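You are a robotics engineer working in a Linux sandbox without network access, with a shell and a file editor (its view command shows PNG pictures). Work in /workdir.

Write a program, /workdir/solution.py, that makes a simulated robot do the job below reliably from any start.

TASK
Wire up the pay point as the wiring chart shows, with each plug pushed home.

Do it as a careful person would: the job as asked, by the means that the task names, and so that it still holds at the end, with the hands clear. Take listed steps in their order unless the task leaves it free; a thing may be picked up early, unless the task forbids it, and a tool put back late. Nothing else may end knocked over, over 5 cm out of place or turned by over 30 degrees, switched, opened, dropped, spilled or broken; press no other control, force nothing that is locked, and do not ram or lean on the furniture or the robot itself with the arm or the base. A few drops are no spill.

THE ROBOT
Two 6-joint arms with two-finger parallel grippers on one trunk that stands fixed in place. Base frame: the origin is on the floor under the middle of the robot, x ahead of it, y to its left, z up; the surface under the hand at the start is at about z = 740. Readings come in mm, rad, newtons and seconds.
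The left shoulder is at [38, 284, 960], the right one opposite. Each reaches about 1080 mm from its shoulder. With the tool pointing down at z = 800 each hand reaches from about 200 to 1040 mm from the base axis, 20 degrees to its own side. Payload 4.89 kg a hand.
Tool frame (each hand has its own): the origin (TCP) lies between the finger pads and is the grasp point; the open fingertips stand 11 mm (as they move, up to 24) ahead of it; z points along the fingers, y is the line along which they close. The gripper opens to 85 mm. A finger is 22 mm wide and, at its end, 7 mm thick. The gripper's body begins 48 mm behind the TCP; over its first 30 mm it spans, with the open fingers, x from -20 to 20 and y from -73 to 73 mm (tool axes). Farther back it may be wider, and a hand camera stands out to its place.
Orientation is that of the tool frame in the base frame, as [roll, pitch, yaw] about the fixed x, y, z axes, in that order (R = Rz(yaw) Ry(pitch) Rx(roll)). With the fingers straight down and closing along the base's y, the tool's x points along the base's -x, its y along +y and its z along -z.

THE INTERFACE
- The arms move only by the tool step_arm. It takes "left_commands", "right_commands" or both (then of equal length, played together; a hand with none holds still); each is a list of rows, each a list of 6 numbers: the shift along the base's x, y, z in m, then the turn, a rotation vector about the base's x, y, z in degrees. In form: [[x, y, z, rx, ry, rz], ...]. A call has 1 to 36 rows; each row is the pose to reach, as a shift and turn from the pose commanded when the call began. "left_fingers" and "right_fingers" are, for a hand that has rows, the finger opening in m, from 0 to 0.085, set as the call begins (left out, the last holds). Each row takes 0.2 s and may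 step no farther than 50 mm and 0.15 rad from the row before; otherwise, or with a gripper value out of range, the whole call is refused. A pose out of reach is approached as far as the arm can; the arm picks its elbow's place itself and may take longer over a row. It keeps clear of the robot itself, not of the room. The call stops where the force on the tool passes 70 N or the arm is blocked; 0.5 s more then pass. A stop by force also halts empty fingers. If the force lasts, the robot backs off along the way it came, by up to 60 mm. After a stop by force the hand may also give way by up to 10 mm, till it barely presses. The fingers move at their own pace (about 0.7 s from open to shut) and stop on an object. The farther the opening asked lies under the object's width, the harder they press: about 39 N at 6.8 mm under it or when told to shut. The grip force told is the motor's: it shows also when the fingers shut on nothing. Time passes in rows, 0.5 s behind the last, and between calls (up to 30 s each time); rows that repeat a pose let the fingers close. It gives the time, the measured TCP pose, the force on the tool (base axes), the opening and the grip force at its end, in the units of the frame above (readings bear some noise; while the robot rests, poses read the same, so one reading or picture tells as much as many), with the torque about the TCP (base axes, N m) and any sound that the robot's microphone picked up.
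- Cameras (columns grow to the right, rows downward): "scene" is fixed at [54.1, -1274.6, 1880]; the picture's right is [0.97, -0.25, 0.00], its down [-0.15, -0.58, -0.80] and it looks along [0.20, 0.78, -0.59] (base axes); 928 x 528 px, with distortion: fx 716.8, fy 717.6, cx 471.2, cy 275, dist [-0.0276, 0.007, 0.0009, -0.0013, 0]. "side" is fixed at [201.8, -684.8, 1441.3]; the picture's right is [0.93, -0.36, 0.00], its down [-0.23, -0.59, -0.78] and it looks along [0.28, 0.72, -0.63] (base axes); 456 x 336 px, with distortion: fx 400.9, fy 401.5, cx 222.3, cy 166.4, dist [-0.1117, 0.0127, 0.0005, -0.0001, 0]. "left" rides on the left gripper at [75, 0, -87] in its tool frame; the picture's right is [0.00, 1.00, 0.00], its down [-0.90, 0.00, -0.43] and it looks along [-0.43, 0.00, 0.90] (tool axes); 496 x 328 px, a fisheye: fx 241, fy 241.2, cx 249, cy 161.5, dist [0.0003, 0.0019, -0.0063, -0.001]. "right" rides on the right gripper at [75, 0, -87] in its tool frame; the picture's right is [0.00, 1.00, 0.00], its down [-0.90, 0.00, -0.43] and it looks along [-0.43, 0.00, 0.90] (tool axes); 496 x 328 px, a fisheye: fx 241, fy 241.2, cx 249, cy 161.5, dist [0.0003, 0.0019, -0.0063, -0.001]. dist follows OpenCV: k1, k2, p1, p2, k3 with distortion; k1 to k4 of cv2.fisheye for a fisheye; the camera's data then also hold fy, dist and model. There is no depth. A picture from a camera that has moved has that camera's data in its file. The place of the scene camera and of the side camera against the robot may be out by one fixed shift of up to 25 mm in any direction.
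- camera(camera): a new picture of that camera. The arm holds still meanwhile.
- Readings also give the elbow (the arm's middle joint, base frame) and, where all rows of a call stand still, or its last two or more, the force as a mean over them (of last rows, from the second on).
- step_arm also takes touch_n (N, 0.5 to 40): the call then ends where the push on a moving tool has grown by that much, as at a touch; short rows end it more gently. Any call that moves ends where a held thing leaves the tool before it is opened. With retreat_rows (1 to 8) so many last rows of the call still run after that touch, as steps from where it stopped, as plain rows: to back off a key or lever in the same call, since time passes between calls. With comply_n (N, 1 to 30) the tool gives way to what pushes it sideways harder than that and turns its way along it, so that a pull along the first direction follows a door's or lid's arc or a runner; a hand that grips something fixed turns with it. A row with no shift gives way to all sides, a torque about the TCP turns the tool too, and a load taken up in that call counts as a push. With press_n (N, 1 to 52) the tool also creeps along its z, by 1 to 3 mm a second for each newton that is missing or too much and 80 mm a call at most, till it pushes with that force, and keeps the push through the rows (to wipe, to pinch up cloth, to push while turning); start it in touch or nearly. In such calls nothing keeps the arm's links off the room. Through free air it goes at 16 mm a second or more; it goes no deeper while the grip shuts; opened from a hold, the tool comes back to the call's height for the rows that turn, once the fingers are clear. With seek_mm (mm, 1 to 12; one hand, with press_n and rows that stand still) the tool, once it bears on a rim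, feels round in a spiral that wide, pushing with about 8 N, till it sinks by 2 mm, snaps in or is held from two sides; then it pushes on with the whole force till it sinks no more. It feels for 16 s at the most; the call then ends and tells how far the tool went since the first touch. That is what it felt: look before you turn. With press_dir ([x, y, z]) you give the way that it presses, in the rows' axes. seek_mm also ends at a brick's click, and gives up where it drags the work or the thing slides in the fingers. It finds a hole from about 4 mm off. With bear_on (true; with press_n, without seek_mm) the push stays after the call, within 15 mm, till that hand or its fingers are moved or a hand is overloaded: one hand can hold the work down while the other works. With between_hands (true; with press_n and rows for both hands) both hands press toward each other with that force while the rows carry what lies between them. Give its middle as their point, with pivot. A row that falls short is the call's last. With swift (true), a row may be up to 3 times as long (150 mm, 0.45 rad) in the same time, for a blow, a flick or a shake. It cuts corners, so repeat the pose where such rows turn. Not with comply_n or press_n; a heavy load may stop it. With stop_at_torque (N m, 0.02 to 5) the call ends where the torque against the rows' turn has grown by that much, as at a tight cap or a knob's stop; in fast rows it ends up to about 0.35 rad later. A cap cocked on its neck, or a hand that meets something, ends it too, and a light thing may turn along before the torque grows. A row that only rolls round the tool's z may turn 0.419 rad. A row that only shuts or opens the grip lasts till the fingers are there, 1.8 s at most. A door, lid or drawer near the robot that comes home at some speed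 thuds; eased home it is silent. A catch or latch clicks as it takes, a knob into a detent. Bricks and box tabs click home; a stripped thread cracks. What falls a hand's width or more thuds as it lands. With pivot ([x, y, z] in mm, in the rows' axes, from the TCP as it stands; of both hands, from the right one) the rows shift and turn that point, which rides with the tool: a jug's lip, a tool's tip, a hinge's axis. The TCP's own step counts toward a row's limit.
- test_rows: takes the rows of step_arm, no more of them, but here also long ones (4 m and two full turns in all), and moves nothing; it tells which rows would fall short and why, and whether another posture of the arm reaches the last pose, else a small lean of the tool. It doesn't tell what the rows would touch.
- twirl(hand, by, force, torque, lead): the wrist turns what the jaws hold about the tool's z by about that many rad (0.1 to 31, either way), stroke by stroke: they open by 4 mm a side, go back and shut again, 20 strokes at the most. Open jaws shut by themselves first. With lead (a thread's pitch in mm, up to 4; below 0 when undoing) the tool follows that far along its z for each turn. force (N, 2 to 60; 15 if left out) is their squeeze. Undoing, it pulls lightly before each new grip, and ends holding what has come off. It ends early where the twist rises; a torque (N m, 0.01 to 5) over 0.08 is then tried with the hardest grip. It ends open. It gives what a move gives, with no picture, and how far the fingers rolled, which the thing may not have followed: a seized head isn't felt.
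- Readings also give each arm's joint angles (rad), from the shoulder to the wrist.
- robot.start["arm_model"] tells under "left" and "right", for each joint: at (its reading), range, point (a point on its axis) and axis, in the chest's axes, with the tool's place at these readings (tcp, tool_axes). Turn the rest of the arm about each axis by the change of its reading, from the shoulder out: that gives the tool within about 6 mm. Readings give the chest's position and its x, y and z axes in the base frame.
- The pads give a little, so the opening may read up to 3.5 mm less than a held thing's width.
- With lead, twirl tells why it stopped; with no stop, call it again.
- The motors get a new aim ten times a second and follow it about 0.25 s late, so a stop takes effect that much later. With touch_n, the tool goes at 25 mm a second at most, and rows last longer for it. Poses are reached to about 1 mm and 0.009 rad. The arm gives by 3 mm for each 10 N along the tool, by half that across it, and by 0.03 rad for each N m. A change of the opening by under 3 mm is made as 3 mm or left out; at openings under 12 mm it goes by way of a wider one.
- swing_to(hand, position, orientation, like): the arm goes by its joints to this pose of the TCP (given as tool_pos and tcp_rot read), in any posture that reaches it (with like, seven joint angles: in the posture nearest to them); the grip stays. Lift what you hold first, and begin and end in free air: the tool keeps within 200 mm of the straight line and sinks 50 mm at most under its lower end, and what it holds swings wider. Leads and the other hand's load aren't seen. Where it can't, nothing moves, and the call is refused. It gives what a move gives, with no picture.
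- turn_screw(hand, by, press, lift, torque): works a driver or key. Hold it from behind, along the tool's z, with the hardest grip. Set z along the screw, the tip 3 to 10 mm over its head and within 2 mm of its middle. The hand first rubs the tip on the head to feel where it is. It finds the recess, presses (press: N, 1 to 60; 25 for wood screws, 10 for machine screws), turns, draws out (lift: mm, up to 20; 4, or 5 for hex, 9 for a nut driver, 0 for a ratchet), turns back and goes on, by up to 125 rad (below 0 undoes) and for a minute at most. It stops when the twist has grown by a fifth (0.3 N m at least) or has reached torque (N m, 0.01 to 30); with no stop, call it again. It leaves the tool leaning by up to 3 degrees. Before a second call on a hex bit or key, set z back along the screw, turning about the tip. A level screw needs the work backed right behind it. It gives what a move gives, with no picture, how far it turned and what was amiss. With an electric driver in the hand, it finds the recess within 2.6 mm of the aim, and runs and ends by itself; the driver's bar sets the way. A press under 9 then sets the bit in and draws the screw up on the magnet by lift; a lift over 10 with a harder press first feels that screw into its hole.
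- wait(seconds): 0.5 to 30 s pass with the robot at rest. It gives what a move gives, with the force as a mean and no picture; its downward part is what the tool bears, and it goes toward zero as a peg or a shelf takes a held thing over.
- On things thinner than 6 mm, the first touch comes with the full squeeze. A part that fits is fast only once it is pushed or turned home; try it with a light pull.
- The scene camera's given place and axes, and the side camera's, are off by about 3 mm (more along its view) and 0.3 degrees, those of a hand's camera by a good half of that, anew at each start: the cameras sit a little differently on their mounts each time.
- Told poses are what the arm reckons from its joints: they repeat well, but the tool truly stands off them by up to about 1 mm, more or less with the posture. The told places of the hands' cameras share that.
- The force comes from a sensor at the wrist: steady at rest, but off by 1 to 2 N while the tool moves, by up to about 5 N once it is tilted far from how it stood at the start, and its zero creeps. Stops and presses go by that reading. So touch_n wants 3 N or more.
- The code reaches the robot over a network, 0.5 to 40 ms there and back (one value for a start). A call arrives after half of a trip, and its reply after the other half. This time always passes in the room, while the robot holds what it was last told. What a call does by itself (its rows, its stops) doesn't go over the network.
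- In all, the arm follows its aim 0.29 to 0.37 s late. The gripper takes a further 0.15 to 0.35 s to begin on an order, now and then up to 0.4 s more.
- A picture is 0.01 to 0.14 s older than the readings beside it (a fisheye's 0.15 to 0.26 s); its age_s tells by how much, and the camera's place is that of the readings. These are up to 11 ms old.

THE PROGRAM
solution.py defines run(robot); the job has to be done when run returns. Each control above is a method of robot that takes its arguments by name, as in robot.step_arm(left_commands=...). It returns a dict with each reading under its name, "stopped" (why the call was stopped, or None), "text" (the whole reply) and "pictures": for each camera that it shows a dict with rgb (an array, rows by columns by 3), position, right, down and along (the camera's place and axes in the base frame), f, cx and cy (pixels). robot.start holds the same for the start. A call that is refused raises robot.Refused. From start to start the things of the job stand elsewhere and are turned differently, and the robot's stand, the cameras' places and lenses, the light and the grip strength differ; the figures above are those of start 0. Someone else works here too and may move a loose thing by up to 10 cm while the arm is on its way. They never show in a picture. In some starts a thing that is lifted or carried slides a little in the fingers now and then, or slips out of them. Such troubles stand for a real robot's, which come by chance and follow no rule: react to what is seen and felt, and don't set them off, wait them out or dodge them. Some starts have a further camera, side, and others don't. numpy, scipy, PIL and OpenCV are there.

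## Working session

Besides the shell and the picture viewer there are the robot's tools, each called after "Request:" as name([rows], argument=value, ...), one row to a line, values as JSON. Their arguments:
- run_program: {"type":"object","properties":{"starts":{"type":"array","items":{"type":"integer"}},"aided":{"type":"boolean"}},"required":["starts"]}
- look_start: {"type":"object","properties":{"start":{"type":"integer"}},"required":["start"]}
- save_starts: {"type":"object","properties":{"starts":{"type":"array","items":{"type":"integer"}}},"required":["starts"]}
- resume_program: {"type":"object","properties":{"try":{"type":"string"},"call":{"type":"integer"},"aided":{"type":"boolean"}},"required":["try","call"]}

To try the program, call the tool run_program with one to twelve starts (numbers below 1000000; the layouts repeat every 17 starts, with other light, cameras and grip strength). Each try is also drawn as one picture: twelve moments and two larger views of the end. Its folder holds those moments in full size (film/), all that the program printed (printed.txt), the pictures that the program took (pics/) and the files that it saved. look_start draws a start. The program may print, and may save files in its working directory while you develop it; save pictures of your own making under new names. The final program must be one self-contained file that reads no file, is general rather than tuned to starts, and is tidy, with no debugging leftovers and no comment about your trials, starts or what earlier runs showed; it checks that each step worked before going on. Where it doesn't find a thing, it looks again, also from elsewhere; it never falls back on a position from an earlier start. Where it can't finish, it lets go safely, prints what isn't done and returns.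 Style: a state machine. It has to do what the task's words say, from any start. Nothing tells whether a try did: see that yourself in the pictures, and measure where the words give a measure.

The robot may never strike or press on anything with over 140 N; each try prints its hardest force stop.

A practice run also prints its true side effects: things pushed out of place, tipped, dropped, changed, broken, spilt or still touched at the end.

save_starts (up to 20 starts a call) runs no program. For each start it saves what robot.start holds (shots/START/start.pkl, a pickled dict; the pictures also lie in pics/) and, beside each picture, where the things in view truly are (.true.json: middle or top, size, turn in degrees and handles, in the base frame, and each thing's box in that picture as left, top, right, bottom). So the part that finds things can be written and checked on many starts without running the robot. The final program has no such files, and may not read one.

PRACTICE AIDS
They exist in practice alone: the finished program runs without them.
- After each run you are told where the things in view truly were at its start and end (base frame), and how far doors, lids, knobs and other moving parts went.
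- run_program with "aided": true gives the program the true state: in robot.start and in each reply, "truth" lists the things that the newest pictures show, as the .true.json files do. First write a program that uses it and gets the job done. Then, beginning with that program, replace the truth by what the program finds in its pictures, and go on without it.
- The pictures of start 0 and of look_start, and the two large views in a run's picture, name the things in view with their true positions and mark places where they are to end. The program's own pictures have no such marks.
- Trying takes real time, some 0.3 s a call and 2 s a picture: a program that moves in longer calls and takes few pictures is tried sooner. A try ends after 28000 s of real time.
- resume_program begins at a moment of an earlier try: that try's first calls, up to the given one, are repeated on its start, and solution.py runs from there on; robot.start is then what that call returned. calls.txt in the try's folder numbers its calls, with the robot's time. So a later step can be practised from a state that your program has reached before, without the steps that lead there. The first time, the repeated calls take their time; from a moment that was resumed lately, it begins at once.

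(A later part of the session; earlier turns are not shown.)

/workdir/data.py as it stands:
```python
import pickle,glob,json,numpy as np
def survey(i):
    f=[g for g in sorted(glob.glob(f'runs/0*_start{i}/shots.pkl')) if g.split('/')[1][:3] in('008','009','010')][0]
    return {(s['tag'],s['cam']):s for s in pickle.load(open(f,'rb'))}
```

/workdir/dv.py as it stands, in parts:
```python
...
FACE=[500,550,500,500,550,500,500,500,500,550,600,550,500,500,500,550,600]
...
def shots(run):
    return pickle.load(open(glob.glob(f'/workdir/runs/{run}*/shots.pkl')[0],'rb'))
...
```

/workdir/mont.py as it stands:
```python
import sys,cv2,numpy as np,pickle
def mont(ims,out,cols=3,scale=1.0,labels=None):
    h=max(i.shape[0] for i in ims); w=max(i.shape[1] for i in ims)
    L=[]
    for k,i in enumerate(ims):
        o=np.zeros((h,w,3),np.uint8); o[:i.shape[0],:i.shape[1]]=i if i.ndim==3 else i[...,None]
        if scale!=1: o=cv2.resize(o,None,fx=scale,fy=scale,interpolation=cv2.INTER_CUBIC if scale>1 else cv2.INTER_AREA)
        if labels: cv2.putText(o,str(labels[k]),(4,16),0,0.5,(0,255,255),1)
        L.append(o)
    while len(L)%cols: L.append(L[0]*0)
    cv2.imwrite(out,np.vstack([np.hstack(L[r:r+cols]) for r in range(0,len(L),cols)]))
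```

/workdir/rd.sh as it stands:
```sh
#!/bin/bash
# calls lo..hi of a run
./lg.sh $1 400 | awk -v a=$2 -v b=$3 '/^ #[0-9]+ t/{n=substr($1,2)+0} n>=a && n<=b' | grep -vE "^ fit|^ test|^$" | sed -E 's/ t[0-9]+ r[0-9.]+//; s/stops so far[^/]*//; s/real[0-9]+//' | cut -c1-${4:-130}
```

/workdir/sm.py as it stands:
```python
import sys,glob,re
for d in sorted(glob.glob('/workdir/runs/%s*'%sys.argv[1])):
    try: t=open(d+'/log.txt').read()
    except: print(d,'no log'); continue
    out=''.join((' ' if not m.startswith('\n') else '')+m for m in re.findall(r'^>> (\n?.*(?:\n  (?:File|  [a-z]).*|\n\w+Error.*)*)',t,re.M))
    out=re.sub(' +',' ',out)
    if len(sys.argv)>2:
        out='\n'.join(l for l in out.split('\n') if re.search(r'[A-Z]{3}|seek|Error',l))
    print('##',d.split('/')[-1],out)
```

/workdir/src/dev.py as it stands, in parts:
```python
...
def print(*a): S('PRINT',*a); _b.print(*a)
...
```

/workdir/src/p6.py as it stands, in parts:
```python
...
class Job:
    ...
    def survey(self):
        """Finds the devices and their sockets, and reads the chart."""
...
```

```bash
cd /workdir && python sq.py 014 | sed -E 's/#[0-9]+//g'; python sq.py 015 | sed -E 's/#[0-9]+//g' | cut -c1-700; cat dv.py; cat lg.sh
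```

```text
014_start0 wB!shut!left bB w+ b+ b+ rB r+ r+ yN yP yP wD yN wD yP!met yN yN yN yD wD wD wD wPh wP w+ yB y+3 yN yNh yD yD yD yD yD yD yD yD yP y+ END t1122 real1844
014_start12 b+ b+ w+ wP w!FAIL wB^!shut wB^ wP wP!POP b+ w+ wB^ wB!POP!left wP w+ r+ rP r+ yN^ yP yP^ yB yR!met y+3 yN yN yN^ yD^ yN yD yPh yN yB^!shut yB^!shut yR!shut yN^ yB^!shut yB yB^ yB^ y+ END t1485 real2547
014_start15 w+ w+ b+ b+ y+ y+ r+ r+ END t399 real682
014_start2 b+ b+ w+ w+ r+ rP r+ yN yP yR!shut yB y+ y+3 END t587 real1015
014_start3 b+2 b+ wB!shut wB w+2 w+ y+ r+ rR!met rP rB^ rP!thud rP^!met rP^ rB r+3 yP y+ END t782 real1499
014_start5 w+3 w+ b+ b+ r+ r+ yB y+ yB y!FAIL yB^ y+ END t581 real1205
014_start6 bB b+ b+ y+ w+ wP w+3 y+ rP rP r+ r+ END t599 real965
014_start7 w+3 w+ r+ r+ bP b+ b+ y+ yR!met yP y+ END t533 real953
015_start0 wB bB b+ bH~F b+ wR!held!thud~- r!FAIL~+ r+~+ r+ wR!moved wR!moved wR^!FAIL~+ w+ w+ yP^ yH!met yP yH!met yH!met yB!shut yP^ yP y!FAIL y+ yP y!FAIL~+ yH~F y!FAIL~+ yH^ y!FAIL~+ yB yR!moved y!FAIL yH^ yH^ yB^ yP yP!met yH!met yH^ yH y!FAIL yH^~F yH^~F yB^ yB^ yB^ yB^ yH^~F yB^ yB^ yB^ yB^ yB^ yH^~F yB^ yB^ yB^ yB^ yH^~F yB^ yB^!NOTDONE END t2887 real4915
015_start10 b+ b+ w!FAIL~+ wH!shut wB!shut wH^!arr!NOTDONE!refused END t297 real539
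015_start11 w+2 wH~F w+ bH~F b+ b+2~- y+2~- r+3!thud~- rB^ rB^!moved rB^ rH^~F rB^!moved rB^!POP!REPLUG rD rR^+3~- rB^!moved rB^!moved rD^ rD^ rD rD^ rP^h!POP!REPLUG bB bR!met bB b+ b+ rB^!moved rD rB^ rD^ rD rB^ rD rB^!moved rD^ rB^!moved rB^!moved rB^!moved rB^ rB^+!POP!REPLUG~- rD rB^ rD rD^ rD^ rD^ rD yD^ yD rD yD yD^ yD^ yD yD^ yD^ rD^ rD^ rB^ rD rD^ rB^!moved rD^ rB^ rD rD^ rB^!NOTDONE END t2179 real2679
015_start12 bH~F b+5~+ b+ w!FAIL~- wB^ wR^+3~+ w+ r+ r+ yH^!met yP^ yP y+5~- yB y+ END t785 real1387
015_start13 wH~F y+ yP y!FAIL~+ y+ bH~F wR!held!arr~+!FORCE bH r+ rP rH~F r+3~- b+3~+ bH!met~F b+7 wR^!FAIL wB w+ wH~F wH^!shut~F wB^!shut wN^~F wD!edge wD wD!edge wD!edge wD!edge wD!edge wD wD!edge wD^!edge wP^h!POP!REPLUG w+ wH^!edge wR wB w!FAIL wP^!met wH^!edge wR^ wH^!edge~F wB^!arr!edge!NOTDONE END t1788 real3053
015_start14 w+ w+ y!FAIL~+ b!FAIL~+ bR^+ b+~- yB y!FAIL~+ yB y+ yH~F y+3~- rH!met~F rB r+ rP rR^+ END t872 real1761
015_start16 b+2 bH~F b+ w+ w+ y+3!thud~- r!FAIL~- rH^~F rB^ rH^~F rB^ rR^+ rP!POP!REPLUG bN^ r+ yD bD bN^h bN^h bP^h yD^ bD bN^h bN^h bP^h bD yD^ bN^h bP^h yD^ bD bN^h bN^h bP^h!POP!REPLUG rP bB^ r+ bB^ bB^ bB^ bB!edge bB!edge bR bH^!edge~F bB!edge bB!edge bB!edge bB!edge bB!edge bB!edge bB!edge bB!edge bH!edge~F bH!edge~F bH!edge~F bB!edge bH!edge~F bB!edge bB!edge bB!edge bB!edge bB!edge bB!edge bB!edge bB!edge bB!edge bB!thud!edge bH!edge~F bB!edge bB!edge bB!edge bB!edge bB!edge bB!edge bB!edge bB!edge bH!edge~F bB!edge bB!edge!NOTDONE END t3022 real4314
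015_start3 b+3 b+ wB^ wR^!FAIL~+ w+ w+ y!FAIL~+ y+5~+ yP yR^+2 rH!thud~F r!FAIL~+ r+ rH rH~F rH^~F r+2~- END t910 real1706
015_start4 b+6~+ b+ w+ w+10~- yB y+~+ yH y+3~- rP rP rP rP rP rP rP rP rP rP rP rP rP rP rP rP rP rP rP rP rP r+ rR!held rR!held!POP!thud rB!REPLUG b+5 r+!POP!REPLUG bH^ wN!RAKE b+3~+ wB wH^ w+ END t1746 real2761
015_start6 bB b+ b+~- y!FAIL~+ wH wR^+3~- wD^ yH^~F y!FAIL~+ y!FAIL yH^ y!FAIL~+ rP r+ wD yH^~F y+ rH wD^ r!FAIL~- wD^ r+ wD!edge wD^!edge wD^ wD^!edge wD^ wD^ wD^!edge yD^ wD!edge yD^ yH!met wH w+ yP y!FAIL~+ y!FAIL y!FAIL yB^ yR^+ END t1867 real2812
015_start8 rH~F b+2 b+ w+ w+ r+ r+ y+ yP yB^!POP!REPLUG wB!shut wN yH~F wB!shut wN y+2~- wB!shut wN!RAKE wN!RAKE wN!RAKE wN wD!edge wD^!edge wD!edge wD!edge wD^!edge wD^!edge!none wN wD!edge wD^!edge wD^!edge wD^!edge wD!edge wD!edge wD!edge wD!edge wD!none wN wD!edge wD!edge wD^!edge wD^!edge wD!edge wD!edge wD!edge wD^!edge!none wN wD!edge wD!edge wD!edge wD^!edge wD!edge wD!edge wD!edge wD^!none!NOTDONE END t1470 real2194
015_start9 bB b+ bP b+3 r+ rB!shut yP w+ w+5~- y+ y+ rN^h rD rD^ rD rD rD^ rD^ rD rD rD^ rD rD^!none rD rB^ rD^ rN^h rB^!moved rB^!shut rD^ rD rD rD^ rD rD^ rD rD rB^!moved rB^!moved rD rB^!POP!thud!REPLUG!none!NOTDONE END t1315 real1769
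import glob
for f in sorted(glob.glob('/workdir/src/p[0-9].py')): exec(compile(open(f).read(),f,'exec'))
from data import survey
from mont import mont
np.set_printoptions(suppress=True,linewidth=200,precision=2)
def mk(s,lens):
    r=s['read']; c=s['cam']; R=Rotation.from_euler('xyz',r[c+'_tcp_rot']).as_matrix()
    return View(s,np.array(r[c+'_tool_pos'])+R@lens,LENS_AXES@R.T)
def views(i):
    S=survey(i); L={c:locate_lens(S['chart',c]) for c in('left','right')}
    return {k:mk(s,L[k[1]]) for k,s in S.items()}
FACE=[500,550,500,500,550,500,500,500,500,550,600,550,500,500,500,550,600]
SHAPE=dict(blue=FLAT,white=FLAT,red=ROUND,yellow=ROUND)
def errs(p,truth):
    T=[t for t in truth if t['name']==p.colour+' plug']
    if not T: return np.full(5,99.)
    mid=p.along((p.shape.nose-BOOT)/2); t=min(T,key=lambda t:np.linalg.norm(t['centre']-mid))
    d=(mid-t['centre'])@frame(p.heading); return np.r_[d,(p.heading-t['yaw'])%180-90,wrap(p.heading-t['yaw']-90)]
def setup(i):
    V=views(i); f=find_front([V['top','left'],V['top','right']]); FV=[v for k,v in V.items() if k[0].startswith('front')]
    f,S=find_sockets(FV,f)
    V={k:TableView(v,f) for k,v in V.items() if k[0]!='chart'}
    return V,f,S
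def showamt(v):
    a=v.amounts; im=np.stack([a['blue']+a['white'],a['yellow']+a['white'],a['red']+a['yellow']+a['white']],-1); im[~v.usable]=.2
    return (np.clip(im,0,1)*255).astype('u1')
import pickle
def shots(run):
    return pickle.load(open(glob.glob(f'/workdir/runs/{run}*/shots.pkl')[0],'rb'))
def tv(s): return TableView(mk(s,s['lens']),Front(s['front'][0],s['front'][1]))
def trueplug(s,colour,near,heading):
    T=[t for t in s['truth'] if t['name']==colour+' plug']; t=min(T,key=lambda t:np.linalg.norm(np.array(t['centre'])-near))
    h=t['yaw']+90; h=h if abs(wrap(h-heading))<90 else h+180; p=Plug(colour,SHAPE[colour],np.array(t['centre'],float),wrap(h),t['tilt']-90.)
    return replace(p,centre=p.along((BOOT-p.shape.nose)/2))
def crop(v,P,r=40,k=4,im=None,plugs=()):
    u=v.project(P).round().astype(int); im=v.rgb[...,::-1] if im is None else im
    im=np.pad(im,((r,r),(r,r),(0,0)))[u[1]:u[1]+2*r,u[0]:u[0]+2*r]; im=cv2.resize(im,None,fx=k,fy=k,interpolation=cv2.INTER_CUBIC)
    for p,c in zip(plugs,((0,255,0),(255,0,255))):
        for part in (p.body(),p.boot()): cv2.polylines(im,[cv2.convexHull(((v.project(part)-u+r+.5)*k).astype('i4'))],True,c,1)
    return im
def station(s):
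    socks=[Socket(p,SHAPE[c],'',c,h,f) for p,c,f,h in s['socks']]
    return Station(Front(*s['front'][:2]),socks,s['front'][2])
#!/bin/bash
# compact log
sed -e 's/stopped in row \([0-9]*\) ([a-z]* hand): the force on the tool changed[^/]*/TOUCH\1 /' -e '/pic\[/d' -e 's/  */ /g' -e 's/\[ /[/g' -e 's/\.0\b//g' -e 's/\. / /g' runs/$1*/log.txt | cut -c1-${2:-200}
```

View /workdir/start0/pics/000_scene.png

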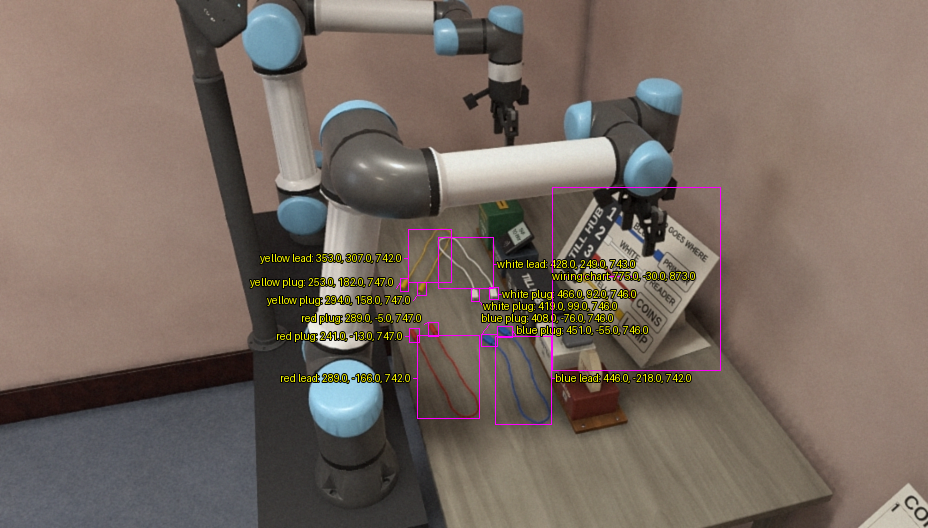

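View /workdir/runs/016_start16/seq.png

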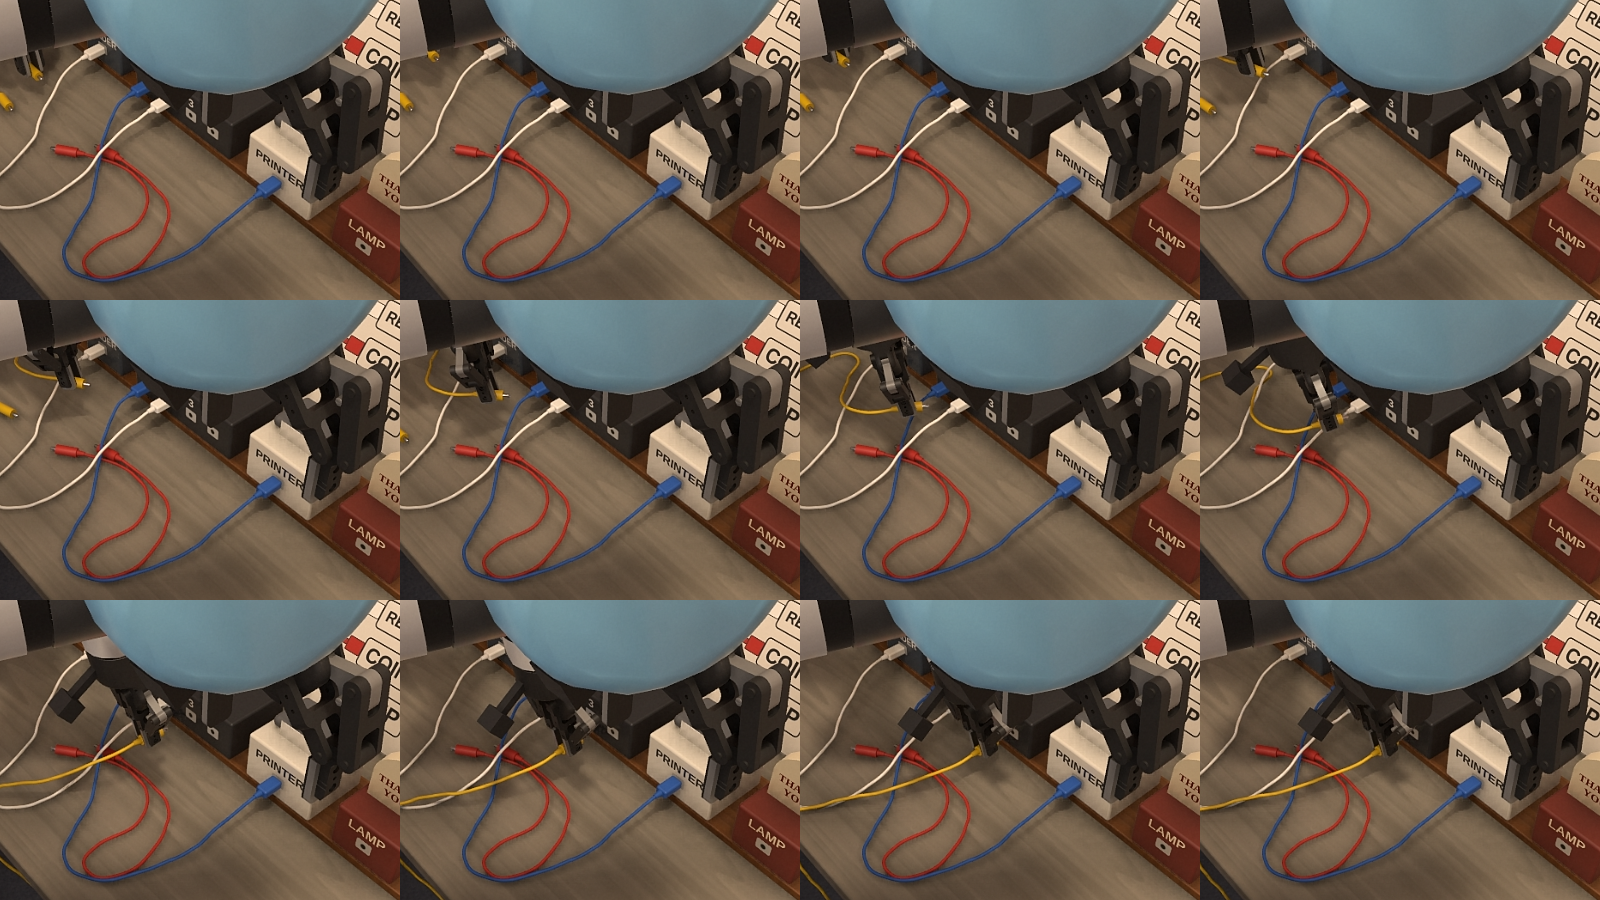

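```bash
cd /workdir && ls runs/014_start0 runs/014_start0/film | head -40; ls -la runs/*/shots.pkl | awk '{print $5,$9}' | tr '\n' ' '; python - <<'E'
from dv import *
SH=shots('014_start15')
s=[x for x in SH if x['tag']=='find'][0]
for t in s['truth']: print(t)
print(s.keys())
E
```

```text
runs/014_start0:
calls.txt
film
film.png
log.txt
pics
printed.txt
shots.pkl
solution.py

runs/014_start0/film:
00_0s.png
01_34s.png
02_79s.png
03_122s.png
04_180s.png
05_268s.png
06_339s.png
07_479s.png
08_660s.png
09_824s.png
10_966s.png
11_1122s.png
5913578 runs/003_start0/shots.pkl 7893313 runs/004_start0/shots.pkl 4923968 runs/008_start0/shots.pkl 4923968 runs/008_start1/shots.pkl 4923968 runs/008_start2/shots.pkl 4923903 runs/009_start10/shots.pkl 4923903 runs/009_start11/shots.pkl 4923903 runs/009_start12/shots.pkl 4923903 runs/009_start13/shots.pkl 4923903 runs/009_start14/shots.pkl 4923903 runs/009_start3/shots.pkl 4923903 runs/009_start4/shots.pkl 4923903 runs/009_start5/shots.pkl 4923903 runs/009_start6/shots.pkl 4923903 runs/009_start7/shots.pkl 4923903 runs/009_start8/shots.pkl 4923903 runs/009_start9/shots.pkl 4923903 runs/010_start15/shots.pkl 4922175 runs/010_start16/shots.pkl 987446 runs/011_start2/shots.pkl 39334787 runs/012_start2/shots.pkl 90972647 runs/013_start0/shots.pkl 53599280 runs/013_start1/shots.pkl 105233520 runs/013_start2/shots.pkl 129801522 runs/014_start0/shots.pkl 124408501 runs/014_start12/shots.pkl 30487362 runs/014_start15/shots.pkl 41306121 runs/014_start2/shots.pkl 52617816 runs/014_start3/shots.pkl 40815885 runs/014_start5/shots.pkl 38846428 runs/014_start6/shots.pkl 36883320 runs/014_start7/shots.pkl 191797654 runs/015_start0/shots.pkl 24095011 runs/015_start10/shots.pkl 289629060 runs/015_start11/shots.pkl 54587713 runs/015_start12/shots.pkl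 143110212 runs/015_start13/shots.pkl 61969060 runs/015_start14/shots.pkl 279817164 runs/015_start16/shots.pkl 61969266 runs/015_start3/shots.pkl 128853877 runs/015_start4/shots.pkl 150474067 runs/015_start6/shots.pkl 252226172 runs/015_start8/shots.pkl 216827361 runs/015_start9/shots.pkl {'name': 'blue lead', 'centre': [342.0, -156.0, 742.0], 'corners': [[273.0, -254.0, 742.0], [304.0, -268.0, 742.0], [424.0, -46.0, 746.0], [381.0, -24.0, 746.0]], 'top_z': 746.0}
{'name': 'blue plug', 'centre': [391.0, -5.0, 746.0], 'size': [17.0, 12.0, 46.0], 'yaw': -27.0, 'tilt': 90, 'foot_top_z': [740.0, 752.0]}
{'name': 'blue plug', 'centre': [434.0, -27.0, 746.0], 'size': [17.0, 12.0, 46.0], 'yaw': -27.0, 'tilt': 90, 'foot_top_z': [740.0, 752.0]}
{'name': 'white lead', 'centre': [386.0, 297.0, 742.0], 'corners': [[323.0, 393.0, 742.0], [418.0, 163.0, 746.0], [462.0, 182.0, 746.0], [359.0, 410.0, 742.0]], 'top_z': 746.0}
{'name': 'white plug', 'centre': [427.0, 144.0, 746.0], 'size': [17.0, 12.0, 46.0], 'yaw': -156.0, 'tilt': 90, 'foot_top_z': [740.0, 752.0]}
{'name': 'white plug', 'centre': [471.0, 163.0, 746.0], 'size': [17.0, 12.0, 46.0], 'yaw': -156.0, 'tilt': 90, 'foot_top_z': [740.0, 752.0]}
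{'name': 'red lead', 'centre': [228.0, -114.0, 688.0], 'corners': [[177.0, -189.0, 620.0], [184.0, -189.0, 605.0], [298.0, -33.0, 747.0], [263.0, 2.0, 747.0]], 'top_z': 749.0}
{'name': 'red plug', 'centre': [273.0, 22.0, 747.0], 'size': [14.0, 14.0, 50.0], 'yaw': 154.0, 'tilt': 90, 'foot_top_z': [737.0, 756.0]}
{'name': 'red plug', 'centre': [312.0, -15.0, 747.0], 'size': [14.0, 14.0, 50.0], 'yaw': 141.0, 'tilt': 90, 'foot_top_z': [738.0, 756.0]}
{'name': 'yellow lead', 'centre': [314.0, 275.0, 742.0], 'corners': [[266.0, 388.0, 742.0], [327.0, 138.0, 747.0], [373.0, 150.0, 747.0], [298.0, 394.0, 742.0]], 'top_z': 747.0}
{'name': 'yellow plug', 'centre': [333.0, 116.0, 747.0], 'size': [14.0, 14.0, 50.0], 'yaw': -165.0, 'tilt': 90, 'foot_top_z': [740.0, 754.0]}
{'name': 'yellow plug', 'centre': [379.0, 129.0, 747.0], 'size': [14.0, 14.0, 50.0], 'yaw': -165.0, 'tilt': 90, 'foot_top_z': [740.0, 754.0]}
dict_keys(['position', 'right', 'down', 'along', 'f', 'cx', 'cy', 'fy', 'dist', 'model', 'age_s', 'rgb', 'cam', 'tag', 'n', 'truth', 'read', 'lens', 'colour', 'plug', 'front', 'socks', 'taken'])
```

```bash
cd /workdir && cat > t12.py <<'E'
# movement of the second plug while the first is carried
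from dv import *
import gc
rows=[]
for r in sorted(glob.glob('runs/01[2345]_*')):
    name=r[5:]; SH=pickle.load(open(r+'/shots.pkl','rb'))
    for s in SH: s['rgb']=None
    # group into rounds
    R=[]
    for s in SH:
        if s['tag']=='find' and (not R or R[-1][-1]['tag']!='find'): R.append([])
        if R: R[-1].append(s)
    def T(rd,c,kind=' plug'):
        o=[]
        for s in rd:
            if s['tag']!='find': break
            for t in s['truth']:
                if t['name']==c+kind and all(np.linalg.norm(np.subtract(t['centre'],u['centre']))>8 for u in o): o.append(t)
        return o
    for a,b in zip(R,R[1:]):
        ins=[s for s in a if s['tag']=='insert']
        if not ins: continue
        s=ins[0]; c=s['colour']
        if any(k[2] for k in s['socks'] if k[1]==c): continue
        A,B=T(a,c),T(b,c); f=s['front'][0][0]
        if len(A)!=2: continue
        A.sort(key=lambda t:np.linalg.norm(t['centre']-s['plug'][0]))
        tip=np.array(s['read'][s['cam']+'_tool_pos'])
        B=[t for t in B if np.linalg.norm((t['centre']-tip)[:2])>45 or t['centre'][2]<770]
        L=T(b,c,' lead'); L0=T(a,c,' lead')
        q=lambda t:'(%3d,%4d,%3d)'%(f-t['centre'][0],t['centre'][1],t['centre'][2]-740)
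        print('%-12s #%4d %s first%s h%4d second%s -> y%4d  second after %s  lead low %s -> %s'%(name,s['n'],c[0],q(A[0]),s['plug'][1],q(A[1]),tip[1],' '.join(map(q,B)),min(k[2] for k in L0[0]['corners'])-740 if L0 else '',min(k[2] for k in L[0]['corners'])-740 if L else ''))
    del SH,R; gc.collect()
E
python t12.py | grep -E " [ry] first" | cut -c1-150
```

```text
012_start2   # 127 r first(185,-139,  7) h  95 second(230,-144,  7) -> y -22  second after (231,-114,  7) (136, -24,  7)  lead low 2.0 -> 2.0
012_start2   # 164 r first(136, -24,  7) h  59 second(231,-114,  7) -> y -21  second after (231,-114,  7)  lead low 2.0 -> 2.0
012_start2   # 197 y first(210,  54,  7) h -88 second(258,  52,  7) -> y -66  second after (294,  -3,  7)  lead low 2.0 -> 2.0
013_start1   # 233 r first(225,-142,  7) h 115 second(183,-124,  7) -> y 366  second after (219, -72,  7)  lead low 2.0 -> 2.0
013_start1   # 365 y first(172, -72,  7) h-139 second(136, -12,  7) -> y -16  second after (198,  23,  7)  lead low 7.0 -> 5.0
013_start2   # 209 r first(190,-169,  7) h  60 second(146,-134,  8) -> y 316  second after (138,-131,  7)  lead low 2.0 -> 7.0
014_start0   # 176 r first(221,  82,  8) h  77 second(207,  -2,  7) -> y 315  second after (140, -12,  7)  lead low -3.0 -> 2.0
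014_start0   # 508 y first(134, 152,  9) h -90 second(182, 148,  7) -> y -65  second after (100, 172,  7)  lead low 2.0 -> 2.0
014_start12  # 433 r first(243, -21,  7) h  72 second(199, -46,  7) -> y 364  second after (169, -30,  7)  lead low -4.0 -> 2.0
014_start12  # 594 y first(163,  26, 10) h-107 second(153,  69,  7) -> y -15  second after (166,  54, 10)  lead low 2.0 -> 2.0
014_start15  # 128 y first(216, 116,  7) h -74 second(170, 129,  7) -> y-320  second after ( 39, 113,  7)  lead low 2.0 -> 7.0
014_start15  # 177 r first(266,   2,  8) h  43 second(220, -64,  7) -> y 314  second after (208, -54,  7)  lead low -167.0 -> 2.0
014_start2   # 130 r first(184,-139,  7) h  98 second(229,-144,  7) -> y -21  second after (233,-112,  7)  lead low 2.0 -> 2.0
014_start2   # 275 y first(230,  50,  7) h -63 second(147,  86,  9) -> y-319  second after (160, 106,  9)  lead low 2.0 -> 11.0
014_start3   # 174 y first(136, 131,  7) h -70 second(180, 114,  7) -> y -15  second after (179,  96,  7)  lead low 2.0 -> 2.0
014_start3   # 199 r first(220,  34,  7) h 103 second(178,  49,  8) -> y 364  second after (165,  66,  7)  lead low 2.0 -> 5.0
014_start5   # 130 r first(112,-125,  7) h  93 second(171,-131,  7) -> y  27  second after (193, -48,  7)  lead low 2.0 -> 2.0
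014_start5   # 201 y first(217, 111,  7) h -53 second(154, 158,  7) -> y-270  second after (158, 209,  8)  lead low -1.0 -> 9.0
014_start6   # 105 y first(219, 199,  7) h -90 second(171, 198,  7) -> y-320  second after (164, 159,  7)  lead low 2.0 -> 3.0
014_start6   # 278 r first(276, -30,  7) h  83 second(221,  30,  7) -> y 315  second after (136,  87,  7)  lead low 3.0 -> 2.0
014_start7   #  87 r first(119, -71,  7) h 111 second(164, -89,  7) -> y -22  second after (170, -86,  7)  lead low 2.0 -> 4.0
014_start7   # 204 y first(246, 108,  7) h -70 second(202, 122,  7) -> y-320  second after ( 95, 155,  7)  lead low -1.0 -> 7.0
015_start0   # 187 r first(255, 145,  7) h 115 second(203, 104,  7) -> y 314  second after (104, 168,  8) (157, 141,  7)  lead low 2.0 -> -16.0
015_start0   # 225 r first(104, 168,  8) h -10 second(157, 141,  7) -> y 315  second after (157, 141,  7)  lead low -16.0 -> 2.0
015_start0   # 573 y first(174, -13,  9) h  77 second(157, 122,  7) -> y -66  second after (107, -63,  7) (152,  92,  7)  lead low 3.0 -> 3.0
015_start0   # 620 y first(107, -63,  7) h-173 second(152,  92,  7) -> y -65  second after (153,  91,  7)  lead low 3.0 -> 7.0
015_start11  # 189 y first(195, 117,  7) h-103 second(236, 128,  7) -> y-115  second after (303, -26,-284)  lead low 2.0 -> -75.0
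015_start11  # 215 r first(238,-116,  7) h  53 second(279, -87,  8) -> y -71  second after (302,-104,-296)  lead low -125.0 -> -25.0
015_start11  # 413 r first(142,-151,  9) h -10 second(321,-107,-412) -> y -72  second after (301,-105,-296)  lead low -129.0 -> -25.0
015_start11  #1022 r first( 18, -72, 42) h   0 second(311, -54,-289) -> y -71  second after (313, -97,-290)  lead low -46.0 -> -43.0
015_start12  # 239 r first(238, -25,  7) h  76 second(199, -48,  7) -> y 364  second after ( 14, 365, 42) (198, -58,  7)  lead low 2.0 -> 2.0
015_start12  # 357 y first(214,  22,  7) h-107 second(217, 150,  7) -> y -15  second after (220, 149,  7)  lead low 7.0 -> 4.0
015_start13  #  60 y first( 72,  62,  7) h -77 second(119,  52,  7) -> y -67  second after (123, -19,  7)  lead low 2.0 -> 2.0
015_start13  # 245 r first(236,-110,  7) h  78 second(182,-144,  7) -> y 315  second after (182,-150,  7)  lead low 1.0 -> 7.0
015_start14  #  89 y first(210, -78,  7) h  34 second(171, -61,  7) -> y-222  second after ( 52,-367,  7) (163, -71,  7)  lead low 2.0 -> 2.0
015_start14  # 243 y first(124,-146,  7) h-104 second( 69, -51,  7) -> y-339  second after ( 50,-373,  7) ( 71, -53,  7)  lead low -3.0 -> 6.0
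015_start14  # 305 y first( 70,-139,  7) h -28 second( 71, -53,  7) -> y-370  second after ( 71, -53,  7)  lead low -2.0 -> 7.0
015_start14  # 423 r first(197, -63,  8) h  64 second(155,-128,  7) -> y 264  second after ( 20,-111,  7)  lead low 2.0 -> 7.0
015_start16  # 167 y first(110, 151,  7) h -91 second(161, 158,  7) -> y-116  second after (315, -54,-289) (301, -52,-290)  lead low 2.0 -> -267.0
015_start16  # 196 r first(150,  11,  7) h 125 second(110, -27,  7) -> y -71  second after (107,  46, 13) ( 53,  12,  7)  lead low 2.0 -> 2.0
015_start16  # 328 r first(173, 184, 11) h  35 second( 39,  18,  7) -> y 264  second after ( 24,  19,  7)  lead low 2.0 -> 2.0
015_start3   # 208 y first(182, 115,  7) h -64 second(138, 129,  7) -> y-270  second after (102,-195,  7) (137, 201,  8)  lead low 2.0 -> 6.0
015_start3   # 246 y first(102,-195,  7) h  -7 second(137, 201,  8) -> y-270  second after (138, 201,  8)  lead low 6.0 -> 11.0
015_start3   # 346 r first(199, 100,  7) h  81 second(164,  39,  7) -> y 317  second after ( 43, 354,  7) (135,  51,  7)  lead low 2.0 -> 2.0
015_start3   # 384 r first( 43, 354,  7) h   7 second(135,  51,  7) -> y 363  second after (134,  52,  7)  lead low 2.0 -> 2.0
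015_start4   # 178 y first(161, -40,  7) h -61 second(155,  19,  7) -> y-319  second after (116, 154,  7)  lead low -1.0 -> 8.0
015_start4   # 717 r first(122,-201,  9) h 100 second(209,-213,  7) -> y -22  second after (233,-201,  7)  lead low 2.0 -> 7.0
015_start6   # 112 y first(219, 199,  7) h -90 second(171, 198,  7) -> y-320  second after (131,-223, 10) (165, 153,  7)  lead low 2.0 -> 4.0
015_start6   # 237 y first(199,-188, 10) h -73 second(163, 147,  7) -> y-320  second after (138,-214, 10) (163, 147,  7)  lead low 2.0 -> 3.0
015_start6   # 275 y first(138,-214, 10) h -36 second(163, 147,  7) -> y-319  second after ( 88,-139, 26) (163, 147,  7)  lead low 3.0 -> 3.0
015_start6   # 337 y first(172,-159, 10) h -55 second(163, 147,  7) -> y-319  second after (118,-215, 10) (163, 147,  7)  lead low 2.0 -> 3.0
015_start6   # 398 r first(253,-156,  7) h  95 second(201,-172,  7) -> y 314  second after (164, -97,  9)  lead low 2.0 -> 13.0
015_start6   # 459 y first( 94, -48,  7) h -24 second(163, 149,  7) -> y -66  second after (163, 149,  7)  lead low 2.0 -> 2.0
015_start8   # 166 r first(128, 119,  7) h 106 second(143,  81,  7) -> y  27  second after (142,  86,  7)  lead low 2.0 -> 2.0
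015_start8   # 220 y first(220, 121,  7) h -69 second(180,  93,  7) -> y-270  second after ( 35,  90,  7)  lead low 2.0 -> 7.0
015_start9   # 137 r first(213,-131,  7) h 101 second(166,-121,  7) -> y 315  second after ( 73, -58,  7)  lead low 2.0 -> 2.0
015_start9   # 261 y first(113, -11,  7) h -32 second(141, -65,  7) -> y -66  second after (124,-158,  7)  lead low 2.0 -> 2.0
```

```bash
cd /workdir && python t12.py | grep -E " [bw] first" | cut -c1-150 | sed -E 's/lead low//; s/second after/=>/; s/ +/ /g'; python - <<'E'
from dv import *
for i in range(17):
    S=survey(i); T={}
    for k,s in S.items():
        for t in s['truth'] or []:
            if t['name'].endswith('plug'): T[(t['name'][0],int(t['centre'][0]/8),int(t['centre'][1]/8))]=t
    print(i,' '.join('%s(%d,%d)'%(k[0],FACE[i]-t['centre'][0],t['centre'][1]) for k,t in sorted(T.items())))
E
```

```text
012_start2 # 33 b first(108, 13, 6) h 82 second(155, 19, 6) -> y-185 => (149, -54, 6) 2.0 -> 2.0
012_start2 # 79 w first(104, 114, 6) h -97 second(151, 121, 6) -> y 180 => (151, 121, 6) 2.0 -> 2.0
013_start0 # 250 w first( 80, 99, 6) h -99 second( 21, 92, 6) -> y 21 => ( 9, 82, 6) 6.0 -> 3.0
013_start0 # 408 b first(128, -38, 6) h 133 second(168, 8, 6) -> y-184 => (172, -5, 6) 4.0 -> 1.0
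013_start1 # 55 b first( 73, -52, 6) h 61 second(116, -29, 6) -> y-135 => (116, -29, 6) 2.0 -> 2.0
013_start1 # 103 w first( 97, 170, 9) h-101 second(104, 239, 6) -> y 230 => (104, 238, 6) 2.0 -> 2.0
013_start2 # 33 b first(108, 13, 6) h 81 second(155, 19, 6) -> y-185 => (148, -54, 6) 2.0 -> 2.0
013_start2 # 80 w first(104, 114, 6) h -98 second(151, 121, 6) -> y 181 => (151, 121, 6) 2.0 -> 2.0
014_start0 # 78 w first( 80, 99, 6) h -99 second( 10, 95, 6) -> y 21 => ( 9, 92, 6) 6.0 -> 3.0
014_start0 # 103 b first( 88, -19, 6) h 109 second( 92, -75, 6) -> y-185 => ( 92, -75, 6) 2.0 -> 2.0
014_start12 # 36 b first( 99, -66, 6) h 115 second(142, -87, 6) -> y-135 => (142, -87, 6) 2.0 -> 2.0
014_start12 # 85 w first(183, 74, 6) h -95 second(139, 70, 6) -> y 72 => (136, 60, 6) 2.0 -> 2.0
014_start12 # 308 w first( 60, 62, 6) h 17 second(177, 77, 10) -> y 71 => (177, 79, 10) 6.0 -> 6.0
014_start15 # 34 w first( 78, 163, 6) h -67 second(122, 144, 6) -> y 180 => (123, 141, 6) 2.0 -> 2.0
014_start15 # 81 b first(115, -27, 6) h 63 second(158, -5, 6) -> y-186 => (158, -5, 6) 2.0 -> 2.0
014_start2 # 34 b first(107, 13, 6) h 81 second(154, 19, 6) -> y-184 => (149, -50, 6) 2.0 -> 2.0
014_start2 # 81 w first(103, 114, 6) h -98 second(150, 121, 6) -> y 180 => (150, 121, 6) 2.0 -> 2.0
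014_start3 # 36 b first( 39, 48, 6) h 68 second( 84, 63, 6) -> y-135 => ( 93, 58, 6) 3.0 -> 3.0
014_start3 # 126 w first( 69, 184, 6) h -95 second( 96, 232, 6) -> y 229 => ( 91, 209, 6) 2.0 -> 2.0
014_start5 # 35 w first( 56, 225, 6) h -60 second( 97, 200, 6) -> y 229 => ( 96, 196, 6) 2.0 -> 2.0
014_start5 # 84 b first( 93, 32, 6) h 78 second(136, 55, 6) -> y-135 => (136, 55, 6) 2.0 -> 2.0
014_start6 # 57 b first( 98, -36, 6) h 86 second(139, -56, 6) -> y-184 => (165,-100, 6) 2.0 -> 2.0
014_start6 # 129 w first(180, 2, 6) h-100 second(132, -5, 6) -> y 22 => (132, -5, 6) 2.0 -> 2.0
014_start7 # 36 w first( 58, -20, 6) h-126 second( 96, 8, 6) -> y 179 => ( 94, 22, 6) 2.0 -> 2.0
014_start7 # 156 b first(122,-170, 6) h 66 second(162,-147, 6) -> y-185 => (153, -86, 6) 2.0 -> 2.0
015_start0 # 87 b first( 89, -18, 6) h 110 second( 92, -74, 6) -> y-184 => ( 92, -75, 6) 2.0 -> 2.0
015_start0 # 311 w first(146, 98, 16) h-110 second(160, 78, 6) -> y 180 => ( 95, 129, 7) (165, 86, 6) 6.0 -> 3.0
015_start0 # 351 w first( 95, 129, 7) h -15 second(165, 86, 6) -> y 179 => (160, 95, 6) 3.0 -> 2.0
015_start10 # 36 b first( 71,-202, 6) h 79 second(118,-194, 6) -> y-284 => (118,-194, 6) 2.0 -> 2.0
015_start10 # 88 w first( 88,-113, 6) h-106 second(134,-101, 6) -> y 80 => (137,-103, 6) (116, 75, 10) 2.0 -> 2.0
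015_start11 # 37 w first( 66, 19, 6) h-115 second(110, 39, 6) -> y 130 => (110, 40, 6) 2.0 -> 2.0
015_start11 # 136 b first( 74,-163, 6) h 73 second(133, -64, 6) -> y-235 => (138, -73, 6) 2.0 -> 2.0
015_start11 # 680 b first(185, -88, 8) h -88 second(199, -9, 6) -> y 15 => (201, -7, 6) 6.0 -> 6.0
015_start12 # 62 b first(124, -17, 6) h 109 second(143, -85, 6) -> y-135 => (143, -85, 6) 2.0 -> 2.0
015_start12 # 119 w first(183, 74, 6) h -95 second(139, 70, 6) -> y 71 => (103, 44, 9) (129, 30, 6) 2.0 -> 6.0
015_start12 # 184 w first( 86, -9, 10) h -66 second(125, 16, 6) -> y 229 => (126, 23, 6) 2.0 -> 2.0
015_start13 # 346 b first( 95,-104, 7) h 66 second(135, -65, 6) -> y-185 => (148, -68, 6) 6.0 -> 4.0
015_start13 # 424 w first(112, -54, 6) h 84 second(123, -17, 6) -> y 180 => (106, 133, 12) (153,-117, 6) 2.0 -> 2.0
015_start13 # 487 w first(192,-118, 6) h-133 second(107, 123, 11) -> y 180 => (107, 123, 11) 3.0 -> 2.0
015_start13 # 769 w first( 55, 142, 6) h 44 second(183, 86, 15) -> y 180 => (184, 88, 16) 2.0 -> 2.0
015_start14 # 36 w first( 69, 112, 6) h -75 second(115, 99, 6) -> y 131 => (115, 99, 6) 2.0 -> 2.0
015_start14 # 128 b first( 87, -65, 6) h 53 second(124, -35, 6) -> y-235 => (124, -35, 6) ( 83,-125, 8) 3.0 -> 1.0
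015_start14 # 168 b first( 83,-125, 8) h 17 second(124, -35, 6) -> y-235 => (124, -35, 6) 1.0 -> 3.0
015_start16 # 37 b first( 43,-220, 6) h 65 second( 87,-201, 6) -> y-235 => ( 88,-198, 6) 2.0 -> 2.0
015_start16 # 114 w first(136, 38, 6) h-122 second( 96, 12, 6) -> y -27 => ( 96, 12, 6) 4.0 -> 5.0
015_start3 # 38 b first( 39, 48, 6) h 68 second( 84, 63, 6) -> y-135 => ( 94, 56, 6) 3.0 -> 3.0
015_start3 # 115 w first( 96, 169, 9) h-102 second( 99, 209, 6) -> y 230 => ( 83, 159, 6) (123, 28, 7) 2.0 -> 2.0
015_start3 # 156 w first( 83, 159, 6) h -12 second(123, 28, 7) -> y 230 => (123, 58, 9) 2.0 -> 2.0
015_start4 # 37 b first( 63, -16, 6) h 110 second(108, -33, 6) -> y-185 => (106, -60, 6) 2.0 -> 2.0
015_start4 # 94 w first( 78, 139, 6) h-103 second(124, 150, 6) -> y 179 => (125, 146, 6) 2.0 -> 2.0
015_start6 # 60 b first( 98, -36, 6) h 87 second(140, -55, 6) -> y-184 => (166,-101, 6) 2.0 -> 2.0
015_start6 # 174 w first( 92, -40, 11) h -97 second(132, -8, 6) -> y 23 => (131, -10, 6) 2.0 -> 2.0
015_start8 # 61 b first( 46, -48, 6) h 73 second( 92, -36, 6) -> y-135 => (101, -46, 6) 2.0 -> 2.0
015_start8 # 113 w first( 96, 172, 6) h-124 second(136, 199, 6) -> y 230 => (136, 199, 6) 2.0 -> 2.0
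015_start9 # 60 b first( 92,-176, 6) h 128 second(100,-117, 6) -> y 65 => ( 77, 38, 7) 6.0 -> 3.0
015_start9 # 205 w first(108, 139, 6) h-118 second(149, 162, 6) -> y 179 => (149, 162, 6) 2.0 -> 2.0
0 b(92,-76) b(49,-55) r(259,-13) r(211,-5) w(81,99) w(34,92) y(247,182) y(206,158)
1 b(116,-29) b(73,-52) r(226,-146) r(183,-124) w(104,239) w(59,221) y(176,95) y(131,81)
2 b(155,19) b(108,13) r(232,-146) r(185,-139) w(151,121) w(104,114) y(258,52) y(210,54)
3 b(85,63) b(40,48) r(222,31) r(176,39) w(95,236) w(47,234) y(182,114) y(137,131)
4 b(109,-33) b(64,-16) r(223,-214) r(176,-205) w(125,150) w(79,139) y(206,2) y(164,25)
5 b(137,55) b(94,32) r(166,-123) r(113,-125) w(98,200) w(57,225) y(247,83) y(201,93)
6 b(83,1) b(36,-6) r(257,-80) r(209,-85) w(181,2) w(133,-5) y(220,199) y(172,198)
7 b(119,-171) b(76,-191) r(165,-89) r(120,-71) w(97,8) w(59,-20) y(247,109) y(201,123)
8 b(94,-36) b(48,-48) r(137,56) r(92,74) w(138,199) w(98,172) y(229,86) y(182,92)
9 b(92,-175) b(55,-145) r(214,-131) r(167,-121) w(150,162) w(108,139) y(214,-5) y(166,-5)
10 b(168,-194) b(121,-202) r(280,-137) r(233,-145) w(184,-101) w(138,-113) y(318,-45) y(270,-49)
11 b(135,-64) b(90,-81) r(275,-89) r(227,-107) w(112,39) w(68,19) y(233,129) y(186,118)
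12 b(143,-87) b(100,-66) r(247,-38) r(200,-49) w(184,74) w(140,70) y(254,152) y(236,151)
13 b(145,-128) b(106,-156) r(269,-96) r(221,-99) w(116,-23) w(75,-48) y(120,52) y(73,62)
14 b(126,-35) b(88,-65) r(218,-133) r(172,-140) w(116,99) w(70,112) y(227,6) y(184,-16)
15 b(159,-5) b(116,-27) r(277,22) r(238,-15) w(123,144) w(79,163) y(217,116) y(171,129)
16 b(87,-201) b(43,-220) r(180,-63) r(133,-75) w(136,38) w(96,12) y(160,163) y(112,157)
```

```bash
cd /workdir && sed -n '/^def run(robot)/,$p' solution.py | tail -40; for r in 015_start10 015_start16 015_start11; do grep -m1 station runs/$r/log.txt; done; ./rd.sh 015_start16 155 172 150;  ./rd.sh 014_start15 118 132 150; ./rd.sh 015_start14 412 427 150
```

```text
def run(robot):
    rig=Rig(robot); hand=rig.hands[0]; front=Front(np.array([600.,0,782]),0.)
    st=Station(front,[Socket(np.array([600.,-50,782]),FLAT,on_hub=True)],306.)
    end=Pose(np.array([551.7,-116.6,780.5]),0,12)
    steps=steps_through([hand.pose]+st.carry_route(hand.pose,end),20); ims=[]
    for i in range(0,len(steps),2):
        hand.move(*steps[i:i+2],step=20,touch_n=10,settle=0)
        o=robot.camera(camera='scene'); im=o['pictures']['scene']['rgb']; ims.append(im[100:400,300:700,::-1])
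        print(i,hand.pose.tip.round(),round(hand.pose.heading),[np.round(t['centre']).tolist() for t in o['truth'] if t['name']=='yellow plug'],[l for l in rig.readings['text'].split('\n') if 'heard' in l])
    ims=(ims+[ims[-1]]*12)[:12]
    cv2.imwrite('seq.png',np.vstack([np.hstack(ims[k:k+4]) for k in(0,4,8)]))
>> station (550.0,-100.0,782.0) -0.06 314.0
>> station (600.3,-50.0,782.0) 0.27 308.0
>> station (548.8,-49.9,782.0) -0.12 316.0
 #156 l 4 [452.8 150.4 825.5] [0.2 0.1 0.1] F [-0 -0 0.] w 85.2 
>> 0.87 err(-0.9,-0.4,-0) -0 pitch0
== choose t253 
>> L ready d15 o30 (-91,12,0) c0.5 
== grasp t253 
 #159 l 18 [490 162.7 785.9] [-91 11.6 -0.1] F [-0 0 0.] w 30 
 #161 l 10 [489.3 154.4 749.2] [-91.6 12.2 -0.1] F [-1 0 1.] w 30 ([490, 151, 747], 179, 90) 
 #162 l 7 [489.8 152.8 741.1] [-91.6 12.2 -0.1] F [-0 0 0.] w 30 ([490, 151, 747], 179, 90) TOUCH6 
 #163 l 3 [489.8 153.2 742.3] [-91.6 12.2 -0.1] F [-1 0 0.] w 30 ([490, 151, 747], 179, 90) 
 #164 l 2 [489.9 153.2 742.2] [-91.6 11.8 0.2] F [-1 0 0.] w 13.6 ([490, 151, 747], 178, 90) 
>> w13.6 z2.2
== carry t266 
>> BIAS-13
 #165 l 24 [551.7 -116.6 780.5] [0.4 -1.2 -0 ] F [-1 0 -0.] w 13.6 ([555, -117, 785], -90, 77) heard: thud
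>> HEARD carry #165 ['heard: thud']
 #166 l 1 [551.6 -116.7 780.6] [0.4 -1.2 -0 ] F [-1 0 -0.] w 13.6 ([555, -117, 785], -90, 77) 
>> inhand(2.1,-0.3,2.6) 0,-13
== insert t284 
 #168 l 6 [568.7 -116.7 780 ] [0.4 -1.2 -0 ] F [-1 0 -1.] w 13.6 ([572, -117, 784], -90, 77) 
 #169 l 14 [572.9 -116.1 779.6] [0.4 -1.2 -0 ] F [-1 0 -0.] w 13.6 ([576, -116, 784], -90, 77) TOUCH5 
 #170 l 21 [578.4 -116.2 782.6] [0.5 -1.8 0.3] F [-0 0 -2.] w 13.6 ([581, -116, 787], -89, 77) TOUCH11 
 #171 l 6 [579.1 -116.3 782.3] [0.5 -3 0.6] F [-27 5 10.] w 13.6 ([581, -116, 787], -89, 77) 
 #172 l 6 [584.6 -115.8 777.9] [0.5 -2.5 0.6] F [-20 5 8.] w 13.6 ([584, -116, 783], -89, 86) heard: snap
>> ins 30 SW SW*
>> z1,-4
== release t294 
 #120 r 16 [329.1 126.6 786.2] [-75 12.2 -0.2] F [0 0 0.] w 29.9 
 #122 r 10 [332 119.1 749.1] [-75.1 11.9 0.1] F [0 0 1.] w 29.9 ([333, 116, 747], -165, 90) 
 #123 r 7 [332.4 118 741 ] [-75.1 11.9 0 ] F [-1 0 0.] w 29.9 ([333, 116, 747], -165, 90) TOUCH6 
 #124 r 3 [332.5 117.8 742.1] [-74.6 11.9 0 ] F [0 0 0.] w 29.9 ([333, 116, 747], -165, 90) 
 #125 r 2 [332.5 117.8 742.1] [-74.6 11.9 0 ] F [-0 -0 -0.] w 13.6 ([333, 116, 747], -165, 90) 
>> w13.6 z2.1
== carry t206 
 #126 r 24 [428.2 -210.6 810 ] [-18.7 11.8 0 ] F [-0 1 -0.] w 13.6 ([430, -211, 815], -109, 90) 
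 #127 r 11 [502.2 -320.4 777.3] [0 11.9 0 ] F [-0 1 0.] w 13.6 ([504, -320, 782], -90, 90) 
>> inhand(0.8,0.4,-0.2) 0,0
== insert t231 
 #129 r 6 [519.2 -319.8 777.3] [0 11.9 0 ] F [-0 1 -0.] w 13.6 ([521, -320, 782], -90, 90) 
 #130 r 14 [526.1 -320 776.7] [0 11.9 0 ] F [0 1 -1.] w 13.6 ([528, -320, 781], -90, 90) TOUCH6 
 #131 r 21 [533.6 -319.8 777.3] [0.2 11.5 -0.1] F [0 0 0.] w 13.6 ([535, -320, 782], -90, 90) heard: snap / TOUCH13 
>> ins 30*
>> z0,0
== release t238 
 #132 r 2 [533.6 -319.8 777.3] [0.2 11.5 -0.1] F [-0 1 1.] w 24 ([535, -320, 782], -90, 90) 
 #412 l 4 [388.2 -60.1 825.4] [-0 0 0.1] F [-0 -1 -0.] w 84.8 
>> 0.88 err(0.2,0.9,-1) -0 pitch-4
== choose t730 
>> L ready d15 o30 (65,12,0) c0.5 
== grasp t730 
 #415 l 14 [297.2 -72.2 786.4] [64.9 11.9 -0.1] F [-0 -0 -0.] w 30.4 
 #417 l 10 [299.9 -64.7 749 ] [64.9 11.9 -0.1] F [1 -0 0.] w 30.4 ([302, -63, 748], -25, 86) 
 #418 l 7 [300.3 -63.9 740.5] [64.9 11.9 -0.1] F [0 0 1.] w 30.4 ([302, -63, 748], -25, 86) / TOUCH7 
 #419 l 3 [300.7 -63.2 741.9] [64.9 12.2 0.2] F [0 -0 -0.] w 30.4 ([302, -63, 748], -25, 86) 
 #420 l 2 [300.6 -63.1 742 ] [64.9 12.2 0.2] F [0 -1 -0.] w 13.2 ([301, -63, 748], -24, 86) 
>> w13.2 z2
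== carry t743 
 #421 l 24 [408.7 264.5 809.8] [-0 12.2 -0.2] F [-0 -1 -0.] w 13.2 ([410, 264, 816], -89, 86) 
 #422 l 5 [450.7 264.3 776.8] [-0 12.2 -0.2] F [-1 -0 -0.] w 13.2 ([452, 265, 783], -89, 86) 
>> inhand(0.4,0.7,1.2) 1,-4
== insert t764 
 #424 l 6 [467.4 264.6 777.5] [0 12.3 0.3] F [-0 -1 -0.] w 13.2 ([468, 265, 784], -89, 86) 
 #425 l 14 [477.8 265.1 777.7] [0 12.5 0.3] F [2 0 -1.] w 13.2 ([479, 265, 784], -89, 86) / TOUCH7 
 #426 l 22 [483.5 265.1 776.3] [0.2 12.8 -0 ] F [-2 -0 -1.] w 13.2 ([484, 265, 783], -89, 88) heard: snap / / TOUCH11 
>> ins 30*
>> z1,-2
== release t771 
 #427 l 2 [484.4 263.9 777.6] [0.2 13.1 -0.2] F [-1 0 -0.] w 23.2 ([484, 265, 783], -89, 88) 
```

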